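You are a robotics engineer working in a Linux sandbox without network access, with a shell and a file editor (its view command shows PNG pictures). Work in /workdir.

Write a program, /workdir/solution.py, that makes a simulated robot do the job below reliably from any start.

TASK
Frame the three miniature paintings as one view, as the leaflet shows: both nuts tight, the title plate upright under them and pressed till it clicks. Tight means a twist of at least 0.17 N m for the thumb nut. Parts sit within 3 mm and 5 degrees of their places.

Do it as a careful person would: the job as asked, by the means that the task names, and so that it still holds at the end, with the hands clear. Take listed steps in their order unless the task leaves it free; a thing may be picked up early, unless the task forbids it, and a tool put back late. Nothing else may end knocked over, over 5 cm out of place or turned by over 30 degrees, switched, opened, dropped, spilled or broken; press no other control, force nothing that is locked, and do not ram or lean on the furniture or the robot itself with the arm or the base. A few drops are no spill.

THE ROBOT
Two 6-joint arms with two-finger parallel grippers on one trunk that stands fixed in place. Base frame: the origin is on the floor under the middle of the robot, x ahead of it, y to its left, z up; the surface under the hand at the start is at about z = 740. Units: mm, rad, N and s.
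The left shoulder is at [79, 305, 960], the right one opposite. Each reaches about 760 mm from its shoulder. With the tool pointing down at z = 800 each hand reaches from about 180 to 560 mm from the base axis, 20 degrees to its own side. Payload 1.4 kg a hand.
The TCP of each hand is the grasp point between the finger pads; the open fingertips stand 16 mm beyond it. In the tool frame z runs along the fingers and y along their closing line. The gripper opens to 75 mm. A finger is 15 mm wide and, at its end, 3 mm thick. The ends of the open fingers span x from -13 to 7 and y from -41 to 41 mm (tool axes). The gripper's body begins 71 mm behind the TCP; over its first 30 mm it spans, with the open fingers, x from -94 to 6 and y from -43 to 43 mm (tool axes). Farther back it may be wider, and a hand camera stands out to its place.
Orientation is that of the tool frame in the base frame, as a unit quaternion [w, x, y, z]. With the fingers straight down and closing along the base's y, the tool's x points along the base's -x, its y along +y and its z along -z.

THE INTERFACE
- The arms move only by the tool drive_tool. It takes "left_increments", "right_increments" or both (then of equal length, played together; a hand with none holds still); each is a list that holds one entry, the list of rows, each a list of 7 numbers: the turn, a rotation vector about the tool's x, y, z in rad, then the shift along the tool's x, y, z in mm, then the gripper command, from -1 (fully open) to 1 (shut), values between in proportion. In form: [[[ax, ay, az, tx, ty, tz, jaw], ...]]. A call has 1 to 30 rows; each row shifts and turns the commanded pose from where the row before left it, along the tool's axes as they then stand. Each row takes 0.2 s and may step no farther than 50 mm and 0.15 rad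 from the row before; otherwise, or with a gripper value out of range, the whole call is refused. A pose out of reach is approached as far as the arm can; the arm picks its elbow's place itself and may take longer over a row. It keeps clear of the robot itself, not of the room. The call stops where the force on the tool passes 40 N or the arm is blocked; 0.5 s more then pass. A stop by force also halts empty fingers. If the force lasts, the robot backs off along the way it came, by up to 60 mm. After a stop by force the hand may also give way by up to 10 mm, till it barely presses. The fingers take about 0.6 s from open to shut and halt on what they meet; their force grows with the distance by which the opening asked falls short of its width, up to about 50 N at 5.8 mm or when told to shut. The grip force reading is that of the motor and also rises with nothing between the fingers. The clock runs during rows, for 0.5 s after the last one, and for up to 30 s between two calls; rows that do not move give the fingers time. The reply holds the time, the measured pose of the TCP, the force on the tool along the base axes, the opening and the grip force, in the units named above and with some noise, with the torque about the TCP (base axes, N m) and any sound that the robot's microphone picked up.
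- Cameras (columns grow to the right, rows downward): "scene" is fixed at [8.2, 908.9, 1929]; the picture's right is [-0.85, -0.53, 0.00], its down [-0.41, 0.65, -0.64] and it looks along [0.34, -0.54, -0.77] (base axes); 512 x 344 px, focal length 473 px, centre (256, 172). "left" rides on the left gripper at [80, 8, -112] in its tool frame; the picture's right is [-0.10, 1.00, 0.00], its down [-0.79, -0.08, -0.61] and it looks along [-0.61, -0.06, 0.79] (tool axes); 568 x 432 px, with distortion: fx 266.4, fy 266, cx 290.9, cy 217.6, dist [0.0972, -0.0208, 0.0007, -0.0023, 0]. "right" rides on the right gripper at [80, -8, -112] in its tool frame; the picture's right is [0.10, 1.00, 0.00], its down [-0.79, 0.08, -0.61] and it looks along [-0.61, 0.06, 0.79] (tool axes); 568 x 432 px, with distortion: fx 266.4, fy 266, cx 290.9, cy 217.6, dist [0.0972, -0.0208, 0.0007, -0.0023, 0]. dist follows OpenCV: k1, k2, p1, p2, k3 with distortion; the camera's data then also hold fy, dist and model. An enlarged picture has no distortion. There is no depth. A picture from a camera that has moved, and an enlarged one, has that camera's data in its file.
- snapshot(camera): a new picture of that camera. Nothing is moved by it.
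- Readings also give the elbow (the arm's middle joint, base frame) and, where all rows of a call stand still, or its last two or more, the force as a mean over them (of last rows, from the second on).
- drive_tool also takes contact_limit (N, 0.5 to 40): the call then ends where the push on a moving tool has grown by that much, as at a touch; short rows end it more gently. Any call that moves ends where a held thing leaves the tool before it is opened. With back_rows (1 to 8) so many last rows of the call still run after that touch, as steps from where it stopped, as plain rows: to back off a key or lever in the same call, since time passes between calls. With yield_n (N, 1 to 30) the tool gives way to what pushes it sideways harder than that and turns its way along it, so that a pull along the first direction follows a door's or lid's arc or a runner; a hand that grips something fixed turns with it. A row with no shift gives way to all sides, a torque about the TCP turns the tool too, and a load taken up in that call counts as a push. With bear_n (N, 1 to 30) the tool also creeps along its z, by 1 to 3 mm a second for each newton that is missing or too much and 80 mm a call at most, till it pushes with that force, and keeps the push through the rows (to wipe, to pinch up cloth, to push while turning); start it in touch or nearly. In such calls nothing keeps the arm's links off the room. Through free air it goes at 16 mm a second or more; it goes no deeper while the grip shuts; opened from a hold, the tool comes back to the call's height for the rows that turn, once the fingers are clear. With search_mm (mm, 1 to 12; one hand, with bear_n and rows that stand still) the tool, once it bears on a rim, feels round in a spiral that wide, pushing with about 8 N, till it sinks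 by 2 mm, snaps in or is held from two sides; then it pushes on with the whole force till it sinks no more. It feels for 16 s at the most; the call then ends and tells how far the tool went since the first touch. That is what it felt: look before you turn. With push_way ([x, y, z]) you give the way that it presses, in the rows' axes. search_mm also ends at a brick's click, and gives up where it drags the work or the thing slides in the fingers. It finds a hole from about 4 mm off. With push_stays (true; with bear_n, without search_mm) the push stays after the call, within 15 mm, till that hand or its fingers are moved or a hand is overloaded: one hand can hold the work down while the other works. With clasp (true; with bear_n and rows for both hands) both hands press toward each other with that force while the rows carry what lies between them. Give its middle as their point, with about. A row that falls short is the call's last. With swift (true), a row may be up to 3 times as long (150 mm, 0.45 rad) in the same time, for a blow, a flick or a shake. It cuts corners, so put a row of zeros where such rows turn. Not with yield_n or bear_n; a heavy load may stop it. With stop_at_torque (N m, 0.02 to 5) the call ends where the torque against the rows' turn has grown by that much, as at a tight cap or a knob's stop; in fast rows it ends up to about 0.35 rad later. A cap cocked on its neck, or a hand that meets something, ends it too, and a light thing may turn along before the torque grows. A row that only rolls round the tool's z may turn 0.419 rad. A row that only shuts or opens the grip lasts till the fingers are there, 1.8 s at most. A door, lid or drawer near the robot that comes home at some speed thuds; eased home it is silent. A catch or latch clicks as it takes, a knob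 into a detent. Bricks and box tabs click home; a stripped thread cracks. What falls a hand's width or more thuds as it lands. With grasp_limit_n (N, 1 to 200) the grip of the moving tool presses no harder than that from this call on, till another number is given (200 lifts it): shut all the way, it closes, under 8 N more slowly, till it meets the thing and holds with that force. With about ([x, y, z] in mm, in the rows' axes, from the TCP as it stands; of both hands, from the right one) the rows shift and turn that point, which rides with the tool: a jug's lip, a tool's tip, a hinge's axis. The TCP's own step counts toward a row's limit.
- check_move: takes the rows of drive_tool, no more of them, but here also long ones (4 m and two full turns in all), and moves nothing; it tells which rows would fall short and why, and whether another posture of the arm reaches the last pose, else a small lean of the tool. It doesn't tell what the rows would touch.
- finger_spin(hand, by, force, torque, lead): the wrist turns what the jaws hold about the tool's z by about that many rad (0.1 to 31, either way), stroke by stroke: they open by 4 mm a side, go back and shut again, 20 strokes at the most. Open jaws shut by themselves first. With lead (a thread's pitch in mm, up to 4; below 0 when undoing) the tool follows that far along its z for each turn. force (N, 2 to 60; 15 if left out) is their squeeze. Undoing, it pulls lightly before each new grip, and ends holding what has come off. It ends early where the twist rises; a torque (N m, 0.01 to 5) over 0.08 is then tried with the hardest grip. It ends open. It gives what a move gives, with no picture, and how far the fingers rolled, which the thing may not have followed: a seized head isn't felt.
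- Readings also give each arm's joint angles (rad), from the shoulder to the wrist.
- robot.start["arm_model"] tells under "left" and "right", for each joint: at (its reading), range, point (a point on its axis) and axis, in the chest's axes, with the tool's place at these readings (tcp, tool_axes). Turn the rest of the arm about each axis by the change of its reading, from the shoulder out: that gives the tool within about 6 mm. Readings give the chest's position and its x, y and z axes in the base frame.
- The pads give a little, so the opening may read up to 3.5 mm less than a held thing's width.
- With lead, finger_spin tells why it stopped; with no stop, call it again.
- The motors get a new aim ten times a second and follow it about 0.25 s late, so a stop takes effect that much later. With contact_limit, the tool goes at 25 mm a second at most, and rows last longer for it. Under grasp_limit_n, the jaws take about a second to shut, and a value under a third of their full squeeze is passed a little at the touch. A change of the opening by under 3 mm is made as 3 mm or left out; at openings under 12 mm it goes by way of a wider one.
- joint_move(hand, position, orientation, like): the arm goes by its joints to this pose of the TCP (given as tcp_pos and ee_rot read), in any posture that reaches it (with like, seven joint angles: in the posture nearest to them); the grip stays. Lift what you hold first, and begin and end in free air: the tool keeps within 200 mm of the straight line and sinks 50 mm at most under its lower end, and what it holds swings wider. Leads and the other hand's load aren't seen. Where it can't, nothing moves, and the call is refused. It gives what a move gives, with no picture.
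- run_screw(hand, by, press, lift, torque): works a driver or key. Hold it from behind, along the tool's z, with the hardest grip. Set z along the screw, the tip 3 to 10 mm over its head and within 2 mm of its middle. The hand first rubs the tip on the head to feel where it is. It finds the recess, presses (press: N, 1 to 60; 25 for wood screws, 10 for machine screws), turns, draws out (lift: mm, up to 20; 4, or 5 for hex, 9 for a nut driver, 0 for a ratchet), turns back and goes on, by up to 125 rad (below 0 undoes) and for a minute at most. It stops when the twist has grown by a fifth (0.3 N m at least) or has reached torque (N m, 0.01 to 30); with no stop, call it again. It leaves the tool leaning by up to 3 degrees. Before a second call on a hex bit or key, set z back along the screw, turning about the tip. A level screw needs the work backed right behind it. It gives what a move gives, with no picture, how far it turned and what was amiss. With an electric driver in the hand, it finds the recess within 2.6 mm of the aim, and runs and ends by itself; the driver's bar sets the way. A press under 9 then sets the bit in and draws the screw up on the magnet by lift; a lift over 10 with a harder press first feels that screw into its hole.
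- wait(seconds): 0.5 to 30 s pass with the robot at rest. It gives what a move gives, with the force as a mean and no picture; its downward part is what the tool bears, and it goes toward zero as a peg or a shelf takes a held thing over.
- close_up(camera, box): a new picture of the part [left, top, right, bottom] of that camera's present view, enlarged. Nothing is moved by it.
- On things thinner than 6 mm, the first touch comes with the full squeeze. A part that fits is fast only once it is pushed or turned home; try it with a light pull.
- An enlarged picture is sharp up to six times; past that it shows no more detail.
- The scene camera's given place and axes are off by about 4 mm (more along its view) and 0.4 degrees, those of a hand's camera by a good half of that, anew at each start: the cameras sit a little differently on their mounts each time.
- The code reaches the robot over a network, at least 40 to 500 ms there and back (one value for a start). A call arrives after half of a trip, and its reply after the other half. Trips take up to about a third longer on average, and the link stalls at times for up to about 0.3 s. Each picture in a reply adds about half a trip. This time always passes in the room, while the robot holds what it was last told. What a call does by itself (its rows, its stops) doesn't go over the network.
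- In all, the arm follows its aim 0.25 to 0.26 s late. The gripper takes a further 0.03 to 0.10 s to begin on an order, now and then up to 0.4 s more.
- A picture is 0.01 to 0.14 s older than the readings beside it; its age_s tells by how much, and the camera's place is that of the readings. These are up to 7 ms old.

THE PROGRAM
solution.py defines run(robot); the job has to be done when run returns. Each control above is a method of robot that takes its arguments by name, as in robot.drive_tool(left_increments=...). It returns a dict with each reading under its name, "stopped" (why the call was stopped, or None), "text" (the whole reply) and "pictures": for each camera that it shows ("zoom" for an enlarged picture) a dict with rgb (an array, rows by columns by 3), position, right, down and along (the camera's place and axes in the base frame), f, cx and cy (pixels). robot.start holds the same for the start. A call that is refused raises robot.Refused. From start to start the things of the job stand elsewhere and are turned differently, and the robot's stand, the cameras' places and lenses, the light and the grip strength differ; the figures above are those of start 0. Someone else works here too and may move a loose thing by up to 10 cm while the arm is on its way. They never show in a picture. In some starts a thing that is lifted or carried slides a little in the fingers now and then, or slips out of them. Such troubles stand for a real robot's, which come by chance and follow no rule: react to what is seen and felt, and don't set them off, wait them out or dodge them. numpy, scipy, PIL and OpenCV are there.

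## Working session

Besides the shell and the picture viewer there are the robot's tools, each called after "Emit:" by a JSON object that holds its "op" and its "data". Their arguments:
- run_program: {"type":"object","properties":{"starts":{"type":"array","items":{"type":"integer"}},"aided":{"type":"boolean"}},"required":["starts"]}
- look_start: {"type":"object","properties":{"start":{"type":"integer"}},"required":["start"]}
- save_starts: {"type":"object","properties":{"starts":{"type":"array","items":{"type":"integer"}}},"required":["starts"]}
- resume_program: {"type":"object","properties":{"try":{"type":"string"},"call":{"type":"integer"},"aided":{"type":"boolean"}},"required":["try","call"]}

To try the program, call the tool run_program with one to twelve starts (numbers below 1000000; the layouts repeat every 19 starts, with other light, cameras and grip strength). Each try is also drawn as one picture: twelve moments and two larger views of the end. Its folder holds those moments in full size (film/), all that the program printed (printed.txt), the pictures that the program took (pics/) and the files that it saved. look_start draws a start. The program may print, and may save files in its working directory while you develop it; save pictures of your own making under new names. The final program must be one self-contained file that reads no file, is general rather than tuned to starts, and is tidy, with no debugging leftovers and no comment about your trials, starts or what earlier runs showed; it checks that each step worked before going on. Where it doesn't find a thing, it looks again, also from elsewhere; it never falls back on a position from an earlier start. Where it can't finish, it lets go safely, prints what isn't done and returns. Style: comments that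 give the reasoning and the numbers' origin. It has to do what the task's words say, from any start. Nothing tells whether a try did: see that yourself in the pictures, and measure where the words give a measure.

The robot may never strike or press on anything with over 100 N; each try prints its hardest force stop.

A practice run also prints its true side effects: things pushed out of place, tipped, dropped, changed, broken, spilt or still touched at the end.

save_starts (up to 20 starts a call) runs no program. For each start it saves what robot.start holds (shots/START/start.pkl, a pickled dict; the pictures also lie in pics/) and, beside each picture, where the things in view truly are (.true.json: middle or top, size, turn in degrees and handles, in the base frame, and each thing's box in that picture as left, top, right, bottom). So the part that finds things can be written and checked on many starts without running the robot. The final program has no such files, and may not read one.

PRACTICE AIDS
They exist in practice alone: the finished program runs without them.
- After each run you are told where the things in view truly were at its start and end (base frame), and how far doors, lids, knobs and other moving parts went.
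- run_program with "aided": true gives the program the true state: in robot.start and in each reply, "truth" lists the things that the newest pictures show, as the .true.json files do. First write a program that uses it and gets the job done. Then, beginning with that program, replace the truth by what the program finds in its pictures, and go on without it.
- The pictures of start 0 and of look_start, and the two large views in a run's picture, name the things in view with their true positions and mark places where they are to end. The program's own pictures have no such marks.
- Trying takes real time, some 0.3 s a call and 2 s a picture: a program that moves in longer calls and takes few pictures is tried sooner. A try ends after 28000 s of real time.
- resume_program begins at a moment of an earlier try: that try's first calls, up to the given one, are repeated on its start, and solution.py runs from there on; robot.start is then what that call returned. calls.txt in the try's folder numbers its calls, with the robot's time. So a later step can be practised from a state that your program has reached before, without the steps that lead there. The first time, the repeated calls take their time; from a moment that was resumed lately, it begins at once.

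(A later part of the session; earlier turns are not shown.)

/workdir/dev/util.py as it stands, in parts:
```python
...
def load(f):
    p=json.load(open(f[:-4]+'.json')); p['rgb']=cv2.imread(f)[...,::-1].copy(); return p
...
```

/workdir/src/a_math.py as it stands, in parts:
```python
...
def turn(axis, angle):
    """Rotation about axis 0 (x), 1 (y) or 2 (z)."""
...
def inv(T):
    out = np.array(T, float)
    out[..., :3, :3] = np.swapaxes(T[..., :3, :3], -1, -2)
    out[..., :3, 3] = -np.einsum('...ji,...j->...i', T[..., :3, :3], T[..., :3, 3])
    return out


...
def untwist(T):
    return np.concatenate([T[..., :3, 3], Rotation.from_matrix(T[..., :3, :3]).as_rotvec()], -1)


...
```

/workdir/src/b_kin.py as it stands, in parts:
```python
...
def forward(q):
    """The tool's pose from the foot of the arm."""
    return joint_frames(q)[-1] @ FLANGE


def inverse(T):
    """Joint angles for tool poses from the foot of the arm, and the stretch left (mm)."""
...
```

Emit:
{"op": "run_program", "data": {"starts": [2], "aided": true}}

```text
start 2: the program ran to its end; ended at 68 s after 58 calls; force stops 0; side effects: none; picture: runs/010_start2/film.png
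truly, at the start (base frame, mm): miniature painting middle [481.0, 230.0, 748.0], turned 11.0 degrees; miniature painting middle [700.0, -247.0, 748.0], turned 114.0 degrees; miniature painting middle [320.0, 52.0, 748.0], turned -130.0 degrees; marked long frame rail middle [762.0, -480.0, 750.0], turned -93.0 degrees; long frame rail middle [734.0, 266.0, 750.0], turned -42.0 degrees; short frame rail middle [560.0, 195.0, 750.0], turned -100.0 degrees; short frame rail middle [446.0, -357.0, 750.0], turned 2.0 degrees; thumb nut middle [583.0, 369.0, 747.0], turned -173.0 degrees; thumb nut middle [576.0, 322.0, 747.0], turned 32.0 degrees; title plate middle [355.0, -464.0, 755.0], turned -67.0 degrees; plate rest middle [355.0, -464.0, 748.0], turned -67.0 degrees; backing board middle [530.0, -100.0, 767.0], turned -90.0 degrees
truly, at the end (base frame, mm): miniature painting middle [481.0, 230.0, 748.0], turned 11.0 degrees; miniature painting middle [700.0, -247.0, 748.0], turned 114.0 degrees; miniature painting middle [320.0, 52.0, 748.0], turned -130.0 degrees; marked long frame rail middle [762.0, -480.0, 750.0], turned -93.0 degrees; long frame rail middle [734.0, 266.0, 750.0], turned -42.0 degrees; short frame rail middle [560.0, 195.0, 750.0], turned -100.0 degrees; short frame rail middle [446.0, -357.0, 750.0], turned 2.0 degrees; thumb nut middle [583.0, 369.0, 747.0], turned -173.0 degrees; thumb nut middle [576.0, 322.0, 747.0], turned 32.0 degrees; plate rest middle [355.0, -464.0, 748.0], turned -67.0 degrees; backing board middle [530.0, -100.0, 767.0], turned -90.0 degrees
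```

```bash
cd /workdir; python - <<'E'
import pickle,numpy as np,glob
np.set_printoptions(precision=0,suppress=True,linewidth=170)
L=pickle.load(open(sorted(glob.glob('runs/0*_start2/log.pkl'))[-1],'rb')); q0=L[0][1]
for tag,q,m,r in L:
    print('%-7s'%tag,np.round((q-q0)*1e3)[[0,3]].astype(int),*[ ' '.join('%4d'%round(x) for x in (m[h]-q)*1e3)+' |' for h in m],r['left_force'],r['left_moment'])
E
```

```text
start   [0 0]    3   -1  -15    4    9    5 |    1   -4    1   -3   -2   -6 | [3.6, 0.9, 1.7] [0.01, 0.03, 0.03]
step    [2 4]    3   -5   -1    2    5    1 |    1   -6    6   -5   -4   -5 | [2.4, 0.7, 0.4] [0.04, 0.03, 0.03]
step    [4 8]   -1    0   -3    5    1    0 |   -1    2   -1    3   -5   -3 | [-1.3, 0.3, 0.0] [0.01, 0.0, -0.01]
step    [ 6 12]   -1    2   -5    8   -2   -2 |   -1   -2    9   -8   -3   -2 | [-10.4, -2.3, -1.0] [-0.03, -0.04, -0.04]
step    [ 8 16]   -1   -2   -2    0   -2   -1 |   -1    0   -2   -1   -2   -3 | [-0.7, 0.7, -0.3] [-0.03, 0.03, 0.0]
step    [10 20]   -2   -4    0    1   -6   -1 |    0    3   -6    3   -6   -3 | [-1.4, -0.4, 0.3] [0.0, -0.02, -0.04]
step    [12 24]   -2   -4   -1   -3   -5   -4 |    0   -1    5   -4   -5   -4 | [-10.4, -2.4, -1.1] [-0.08, -0.08, 0.0]
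step    [14 28]    0    3   -6    2   -7   -2 |    0   -1    6   -5   -6   -4 | [-6.6, -2.0, -0.5] [0.0, -0.01, -0.03]
step    [16 32]   -1    2  -12    7   -6   -5 |   -2   -3    8   -5   -3    1 | [-7.7, -1.3, 0.2] [-0.04, -0.07, -0.03]
step    [14 28]    0    6  -11   11   -2   -1 |   -2    1   -4    2    1    3 | [-10.5, -1.9, -1.0] [0.03, -0.06, -0.03]
step    [12 24]   -2    3    1   -1    0   -2 |    0    3    3   -3    4    5 | [-2.5, -0.3, 0.4] [0.01, -0.05, -0.03]
step    [10 20]    0    1    3   -4    4    4 |    0    1    0    3    4    0 | [3.3, 1.8, 0.1] [0.03, 0.04, 0.0]
step    [ 8 16]    0    2    2   -1    3    3 |    4    2   -2    2    5    3 | [10.7, 2.1, 0.5] [0.01, 0.04, 0.03]
step    [ 6 12]    1    2    5   -4    4    1 |    1    5   -2    4    4    1 | [-4.0, 0.3, -0.6] [0.0, 0.06, 0.02]
step    [4 8]    3    0    6   -2    4    0 |    1    6   -3    5    6    4 | [10.5, 2.2, -0.7] [-0.05, 0.05, 0.05]
step    [2 4]    1    1    6    0    6    2 |    3   -1    6   -3    3    2 | [-4.9, -0.6, -1.2] [-0.01, -0.01, 0.02]
step    [0 0]    1    3    1    2    3    1 |    1    3   -8    8    3    3 | [-2.5, 0.0, 0.4] [-0.11, 0.06, -0.03]
step    [-2 -4]    2    1    3    1    6    2 |    2    3   -2    6    4    3 | [-3.6, 0.0, -0.7] [0.03, -0.01, 0.01]
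step    [-4 -8]    2    1    0    2    4    2 |    2    5  -11   12    3    4 | [6.3, 1.8, 1.0] [0.01, 0.02, 0.0]
step    [ -6 -12]    2    3   -2    0    5   -1 |    0    0    9   -5    3    4 | [8.3, 2.3, 1.6] [-0.04, 0.03, 0.05]
step    [ -8 -16]    1    4    2   -1    7    3 |    1    2    7   -1    7    5 | [2.0, 1.0, 0.2] [0.02, 0.03, 0.0]
step    [-10 -20]    3    2    0    0    2    4 |    3    4    9   -4    2    6 | [2.7, 0.6, 0.3] [0.01, -0.02, -0.02]
step    [-12 -24]    1   -1    9   -5    3    3 |    3    2    1    0    1    1 | [0.2, 0.5, -1.6] [0.01, 0.03, 0.04]
step    [-14 -28]    1   -3    4   -1    5    5 |    1    1    6   -5    3    3 | [-5.5, -0.8, -1.9] [0.02, -0.03, 0.02]
step    [-16 -32]    5   -1    1    1    2   -2 |    0    1    3   -2    4    4 | [9.7, 1.0, 0.9] [0.08, 0.06, 0.05]
step    [-14 -28]    1   -3   11   -6    0    0 |    1   -1    6   -1    2    0 | [-9.8, -1.5, -1.3] [-0.04, -0.06, -0.03]
step    [-12 -24]   -1   -5    6   -3   -1   -1 |    1   -1    2    0    1   -1 | [-8.1, -1.4, -1.2] [-0.05, -0.01, 0.04]
step    [-10 -20]   -1   -1   -3    1   -3   -1 |   -1    0   -1    3   -1    0 | [1.7, 1.0, 0.3] [0.01, 0.01, -0.01]
step    [ -8 -16]   -1    4   -9    8   -7   -4 |   -3   -2    5   -3    0    0 | [-3.4, -1.4, -1.5] [0.05, 0.0, 0.01]
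step    [ -6 -12]   -1    0    0    0   -2   -1 |   -1    2   -5    6   -4   -2 | [-12.1, -1.5, -1.7] [-0.07, -0.08, -0.05]
step    [-4 -8]   -2   -4    5   -5   -3   -1 |   -2    0   -6    3   -4   -5 | [-0.9, 0.0, -0.1] [-0.03, -0.02, -0.01]
step    [-2 -4]    0   -1   -4    3   -7   -4 |    0    3   -9    8   -5   -5 | [-2.6, -1.7, -0.9] [0.0, -0.02, -0.01]
step    [0 0]    1    1   -4    4   -5   -2 |   -2   -1    3   -5   -4   -4 | [-11.4, -2.7, -0.9] [0.01, -0.04, -0.02]
still   [0 0]    1    1   -4    4   -7   -2 |   -2   -1    3   -5   -4   -4 | [-0.9, -0.1, 0.2] [-0.03, 0.01, 0.03]
still   [0 0]    1    1   -4    4   -7   -2 |   -2   -1    3   -5   -4   -4 | [-2.0, -0.1, -1.1] [-0.02, 0.03, -0.02]
still   [0 0]    1    1   -4    4   -7   -2 |   -2   -1    3   -5   -4   -4 | [-1.6, 0.1, -0.3] [-0.02, 0.0, 0.01]
away    [40 40]   -4  -13   11  -10   -2   -2 |    2   -1   -6    1   -4   -4 | [4.6, 0.1, 2.1] [-0.02, 0.06, 0.0]
back    [0 0]    1    8    1    9    5   -1 |    1   18  -13   13    0    1 | [-9.7, -1.0, -2.1] [0.07, -0.05, -0.04]
still   [0 0]    1    8   -3   11    5   -1 |    1   17  -13   11    2    1 | [-0.4, 0.1, -0.3] [0.02, 0.02, 0.04]
away    [-40 -40]    1    9    2    2    0    1 |    1    3    8    0    1    5 | [-7.4, -1.1, -1.8] [0.03, -0.03, 0.02]
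back    [0 0]    0  -11   15  -10   -5   -6 |   -2   -4   -4    1   -2   -1 | [8.4, 1.6, 0.1] [0.03, 0.04, -0.03]
still   [0 0]    0  -11   15  -10   -5   -6 |   -2   -4   -4    1   -2   -1 | [0.1, -0.4, -0.7] [-0.02, 0.01, -0.03]
away    [40 40]    0    1   -8    6   -4   -2 |    0   -6   -8    6   -4   -6 | [-0.7, -0.5, -1.2] [-0.05, -0.02, -0.03]
back    [0 0]    3    3    4   -1    5    1 |    1   17  -13   13   -2    3 | [7.7, 1.3, -0.9] [0.01, 0.01, 0.04]
still   [0 0]    1    4    4   -1    5    1 |    1   17  -13   13   -2    3 | [0.7, 0.9, -0.4] [-0.01, 0.01, 0.01]
away    [-40 -40]    3    3    8   -1   -2   -2 |    3    9   -8    6    5    3 | [-9.7, -0.6, -2.8] [0.04, -0.04, -0.02]
back    [0 0]    1   -4   -4    2   -2   -2 |    0  -11    4   -6   -5   -2 | [-4.8, -1.3, -0.3] [-0.04, -0.03, -0.07]
still   [0 0]    1   -4   -4    2   -4   -2 |    0    1   -8    4   -5   -2 | [-0.6, -1.0, 0.4] [-0.01, -0.04, -0.03]
away    [40 40]   -2   -2   -2    1   -4   -4 |    0  -11   11  -10   -2   -6 | [8.6, 2.1, -0.7] [-0.01, 0.05, 0.0]
dither  [0 0]    0   -4   11   -8    0   -1 |    0   -8   10   -5    0   -1 | [5.4, 1.5, 0.7] [-0.04, 0.02, 0.0]
away    [-40 -40]    0   -1   15   -5    3    3 |    0    9   -8    9    5    5 | [-7.9, -1.8, -1.9] [0.08, -0.05, 0.04]
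dither  [0 0]    0    4   -1   -3   -2   -1 |    0   -4    1    1   -2   -1 | [2.4, 1.1, 0.3] [0.0, -0.04, -0.01]
away    [40 40]   -2   -2    3   -3   -5    0 |   -2    1  -13    6   -2    0 | [-8.1, -2.5, -0.1] [-0.05, -0.07, -0.04]
dither  [0 0]    0   -3    8   -6    2    1 |    1    1   -6    2    0   -2 | [-3.5, -0.1, -1.4] [-0.02, 0.0, 0.03]
away    [-40 -40]    1   15  -10   11    3    1 |    1    4    8    2    3    5 | [-3.5, -1.0, -1.6] [-0.01, -0.02, 0.01]
dither  [0 0]   -4    8  -11    9    3   -1 |    3    3   -6    4    0   -1 | [-11.4, -1.1, -1.2] [-0.06, -0.02, -0.02]
```

```bash
cd /workdir; python - <<'E'
exec(open('/workdir/src/a_math.py').read()); exec(open('/workdir/src/b_kin.py').read())
import pickle,numpy as np,glob
L=pickle.load(open(sorted(glob.glob('runs/0*_start2/log.pkl'))[-1],'rb')); q0=L[0][1]; print(q0,inverse(forward(q0))[1])
for tag,q,m,r in L:
    s='%-7s t%5.1f'%(tag,r['time'])
    for h in m:
        A,B=turn(2,-q[0])@forward(q),turn(2,-q[0])@forward(m[h]); e=B[:3,3]-A[:3,3]; w=untwist(B@inv(A))[3:]*1e3
        s+=' | '+' '.join('%5.1f'%x for x in e)+'  '+' '.join('%3.0f'%x for x in w)+'  F'+' '.join('%5.1f'%x for x in r[h+'_force'])
    print(s)
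E
```

```text
[0.20816428 0.96570777 0.88440855 1.29147633 0.         0.29183572] 26.537724337984855
start   t  3.5 |   3.1   2.6   3.6    9 -13   8  F  3.6   0.9   1.7 |   1.0   0.3   1.3   -2  -7  -5  F -2.3   0.4  -0.3
step    t  4.4 |   0.5   2.1   2.3    5  -5   4  F  2.4   0.7   0.4 |   0.4  -0.1   1.1   -4  -6  -4  F  8.5  -1.2   1.0
step    t  5.4 |  -0.3  -0.3   0.8    1   1  -1  F -1.3   0.3   0.0 |  -0.5  -1.2  -0.5   -5   3  -4  F -9.4   2.3  -1.5
step    t  6.2 |  -0.7  -0.7   0.5   -2   4  -3  F-10.4  -2.3  -1.0 |  -0.0  -0.9  -1.4   -3  -2  -3  F  2.9  -0.6   0.1
step    t  7.1 |   0.9  -0.8   1.2   -2  -5  -2  F -0.7   0.7  -0.3 |   0.9  -0.7   0.3   -2  -4  -4  F  2.8   0.0   1.3
step    t  8.0 |   0.3  -1.9   1.7   -6  -4  -3  F -1.4  -0.4   0.3 |   0.6  -0.9   0.1   -6  -1  -3  F -2.1   0.6   0.6
step    t  8.8 |   1.5  -1.6   1.7   -5  -9  -6  F-10.4  -2.4  -1.1 |  -0.1  -0.7  -0.8   -5  -1  -4  F  3.7  -1.3   0.7
step    t  9.7 |   0.9  -1.1   0.0   -7  -2  -2  F -6.6  -2.0  -0.5 |  -0.1  -0.9  -1.0   -6  -0  -4  F  2.1  -1.0  -0.6
step    t 10.5 |   1.3  -1.3   1.9   -6  -3  -6  F -7.7  -1.3   0.2 |  -0.4  -1.5  -0.6   -3  -1  -1  F -5.0   0.9  -0.1
step    t 11.4 |  -0.3  -0.3   0.2   -2   5  -1  F-10.5  -1.9  -1.0 |   0.6  -0.9   0.4    1  -2   1  F  3.1  -0.2   0.8
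step    t 12.3 |  -0.2  -0.8  -1.6    0   2  -4  F -2.5  -0.3   0.4 |  -0.1   0.4  -2.1    4   2   5  F  2.2  -0.9   0.9
step    t 13.1 |   0.3   0.5  -1.3    4  -1   4  F  3.3   1.8   0.1 |  -0.6   0.6  -0.4    4   3  -0  F -4.4   0.4  -0.7
step    t 14.2 |  -0.3   0.3  -1.4    3   2   3  F 10.7   2.1   0.5 |   0.1   2.4  -0.5    5   1   7  F  7.4  -1.4  -0.5
step    t 15.0 |  -0.3   1.0  -2.2    4   2   2  F -4.0   0.3  -0.6 |  -0.8   1.0  -1.6    4   6   2  F -6.9   0.6  -1.1
step    t 15.9 |  -0.8   1.9  -1.4    4   3   3  F 10.5   2.2  -0.7 |  -0.8   1.2  -1.8    6   7   5  F -0.9   0.3  -0.5
step    t 16.8 |  -1.4   1.3  -1.8    6   6   3  F -4.9  -0.6  -1.2 |  -0.4   1.7  -1.1    3   1   5  F  8.9  -2.2  -0.1
step    t 17.6 |  -0.8   0.9  -1.5    3   5   2  F -2.5   0.0   0.4 |   0.0   0.8   0.6    3   2   4  F -6.0   1.7  -1.9
step    t 18.5 |  -0.9   1.8  -1.2    6   4   4  F -3.6   0.0  -0.7 |  -1.0   1.4  -0.7    4   6   5  F -9.9   1.5  -1.3
step    t 19.4 |  -0.3   1.4  -0.5    4   2   4  F  6.3   1.8   1.0 |  -0.4   1.2   0.6    3   5   6  F -3.6   1.0  -0.3
step    t 20.2 |   0.4   1.7  -1.0    5   0   1  F  8.3   2.3   1.6 |  -0.8   0.3  -2.2    3   3   4  F  4.8  -0.7   0.7
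step    t 21.1 |  -0.4   1.4  -2.4    7   4   4  F  2.0   1.0   0.2 |  -1.4   1.4  -2.6    7   7   6  F -1.4  -1.0   0.0
step    t 21.9 |   0.1   1.5  -1.0    2   1   7  F  2.7   0.6   0.3 |  -1.3   1.4  -3.9    2   9   9  F -4.7   0.3  -1.3
step    t 23.0 |  -0.7   0.8  -1.8    3   2   4  F  0.2   0.5  -1.6 |  -0.2   1.4  -1.2    1   2   4  F -9.5   1.2  -1.9
step    t 23.9 |  -0.2   1.0   0.3    5  -0   6  F -5.5  -0.8  -1.9 |  -0.1   0.8  -2.0    3   1   4  F  3.6  -1.2   0.9
step    t 24.8 |  -0.2   2.7   0.2    2   0   3  F  9.7   1.0   0.9 |  -0.1   0.4  -1.3    4   2   4  F  3.1   0.6   0.7
step    t 25.8 |  -0.8   0.4  -1.4    0   1   1  F -9.8  -1.5  -1.3 |  -0.9   0.7  -1.0    2   3   1  F-10.2   1.5  -0.8
step    t 26.9 |  -0.1  -0.6   0.7   -1  -3  -2  F -8.1  -1.4  -1.2 |  -0.2   0.6  -0.1    1   0   0  F-11.8   2.1  -2.2
step    t 27.8 |   0.7  -1.0   1.1   -3  -4  -2  F  1.7   1.0   0.3 |  -0.3  -0.7   0.3   -1   1  -1  F -5.6   0.9  -0.8
step    t 28.7 |   0.0  -1.5   0.5   -7   2  -5  F -3.4  -1.4  -1.5 |  -0.2  -1.4  -0.4    0  -1  -3  F  2.5   0.7  -0.3
step    t 29.7 |   0.2  -0.8  -0.0   -2  -1  -2  F-12.1  -1.5  -1.7 |  -0.3  -1.1   0.4   -4   2  -3  F -2.4   0.6   0.0
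step    t 30.6 |   0.5  -1.4   0.4   -3  -5  -3  F -0.9   0.0  -0.1 |   0.9  -1.4   1.4   -4  -4  -7  F -1.7   0.5  -0.2
step    t 31.4 |   0.5  -1.0   1.4   -7  -3  -4  F -2.6  -1.7  -0.9 |   0.1  -0.7   0.9   -5   1  -5  F-10.3   2.5  -0.8
step    t 32.3 |   0.1  -0.3   0.6   -5   0  -1  F-11.4  -2.7  -0.9 |   0.7  -1.4  -0.4   -4  -4  -6  F  8.9  -1.3   0.5
still   t 33.2 |   0.1  -0.7   0.6   -7   0  -1  F -0.9  -0.1   0.2 |   0.7  -1.4  -0.4   -4  -4  -6  F  1.4  -0.2   0.7
still   t 34.0 |   0.1  -0.7   0.6   -7   0  -1  F -2.0  -0.1  -1.1 |   0.7  -1.4  -0.4   -4  -4  -6  F  1.3  -0.6  -0.3
still   t 34.9 |   0.1  -0.7   0.6   -7   0  -1  F -1.6   0.1  -0.3 |   0.7  -1.4  -0.4   -4  -4  -6  F  1.4   0.4  -0.2
away    t 36.0 |   1.1  -2.0   2.5   -2 -13  -6  F  4.6   0.1   2.1 |   1.6   0.3   1.5   -4  -6  -2  F  5.8  -1.3   1.0
back    t 37.0 |  -3.0   1.3  -3.3    5  17  -0  F -9.7  -1.0  -2.1 |  -1.5   0.4  -4.5    0  17   2  F -5.7   1.0  -3.3
still   t 37.9 |  -2.5   1.3  -2.4    5  15  -0  F -0.4   0.1  -0.3 |  -0.9   0.7  -4.2    2  14   2  F -0.5  -0.5  -1.3
away    t 38.9 |  -1.4   0.4  -4.5    0  12   2  F -7.4  -1.1  -1.8 |  -1.8   0.4  -3.3    1  11   6  F -7.3   1.1  -2.2
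back    t 40.1 |  -0.2  -0.6   1.1   -5  -7  -6  F  8.4   1.6   0.1 |   1.3  -1.2   2.6   -2  -8  -3  F -0.6  -0.5   0.3
still   t 41.0 |  -0.2  -0.6   1.1   -5  -7  -6  F  0.1  -0.4  -0.7 |   1.3  -1.2   2.6   -2  -8  -3  F  0.3  -0.6   0.3
away    t 42.0 |   0.7  -0.6   1.4   -4  -2  -2  F -0.7  -0.5  -1.2 |   1.5  -0.5   4.3   -4  -8  -6  F -3.1   1.6   1.0
back    t 43.1 |  -0.8   2.1  -2.3    5   5   4  F  7.7   1.3  -0.9 |  -1.4  -0.1  -4.0   -2  16   4  F  1.3   0.3  -0.8
still   t 43.9 |  -1.0   1.2  -2.7    5   6   2  F  0.7   0.9  -0.4 |  -1.4  -0.1  -4.0   -2  16   4  F  1.1  -0.4  -0.7
away    t 45.0 |  -1.6   1.1  -3.3   -2   9   1  F -9.7  -0.6  -2.8 |   0.0   2.1  -2.2    5   7   7  F 10.9  -1.3   1.6
back    t 46.0 |   1.1   0.2   2.6   -2  -7  -1  F -4.8  -1.3  -0.3 |   1.7  -0.8   3.6   -5 -14  -2  F 10.4  -2.4   1.1
still   t 46.9 |   1.1  -0.2   2.6   -4  -7  -1  F -0.6  -1.0   0.4 |   1.1  -0.8   1.4   -5  -4  -2  F -2.4   0.4  -1.0
away    t 48.0 |   0.7  -1.4   1.2   -4  -3  -6  F  8.6   2.1  -0.7 |   0.9  -0.1   1.7   -2 -10  -6  F  8.2  -2.5  -0.1
dither  t 52.0 |  -0.3  -0.0  -1.0    0  -2  -1  F  5.4   1.5   0.7 |  -0.3  -0.0   1.0    0  -4  -1  F  4.7  -0.8   0.8
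away    t 53.1 |  -2.0   0.3  -3.3    3   9   3  F -7.9  -1.8  -1.9 |  -0.7   0.6  -2.1    5  10   6  F -3.7   0.4  -1.7
dither  t 57.2 |   0.7  -0.3  -1.7   -2  -1  -1  F  2.4   1.1   0.3 |   0.1  -0.3   1.5   -2  -3  -1  F  7.2  -1.7   1.1
away    t 58.2 |   0.3  -1.7   0.0   -5  -3  -1  F -8.1  -2.5  -0.1 |   2.1  -1.2   2.3   -2  -7  -2  F  5.0  -0.9   0.9
dither  t 62.3 |  -0.1   0.2  -0.7    2  -2   1  F -3.5  -0.1  -1.4 |   1.1   0.5   0.9    0  -4  -1  F 11.7  -1.4   0.7
away    t 63.5 |  -1.3   0.9  -4.3    3  15   2  F -3.5  -1.0  -1.6 |  -2.4   0.7  -3.7    3  14   6  F -7.8   1.4  -2.0
dither  t 67.6 |  -0.1  -1.3  -0.8    3   5  -5  F-11.4  -1.1  -1.2 |   0.4   1.3   0.1    0   0   2  F  0.1   0.1  -0.6
```

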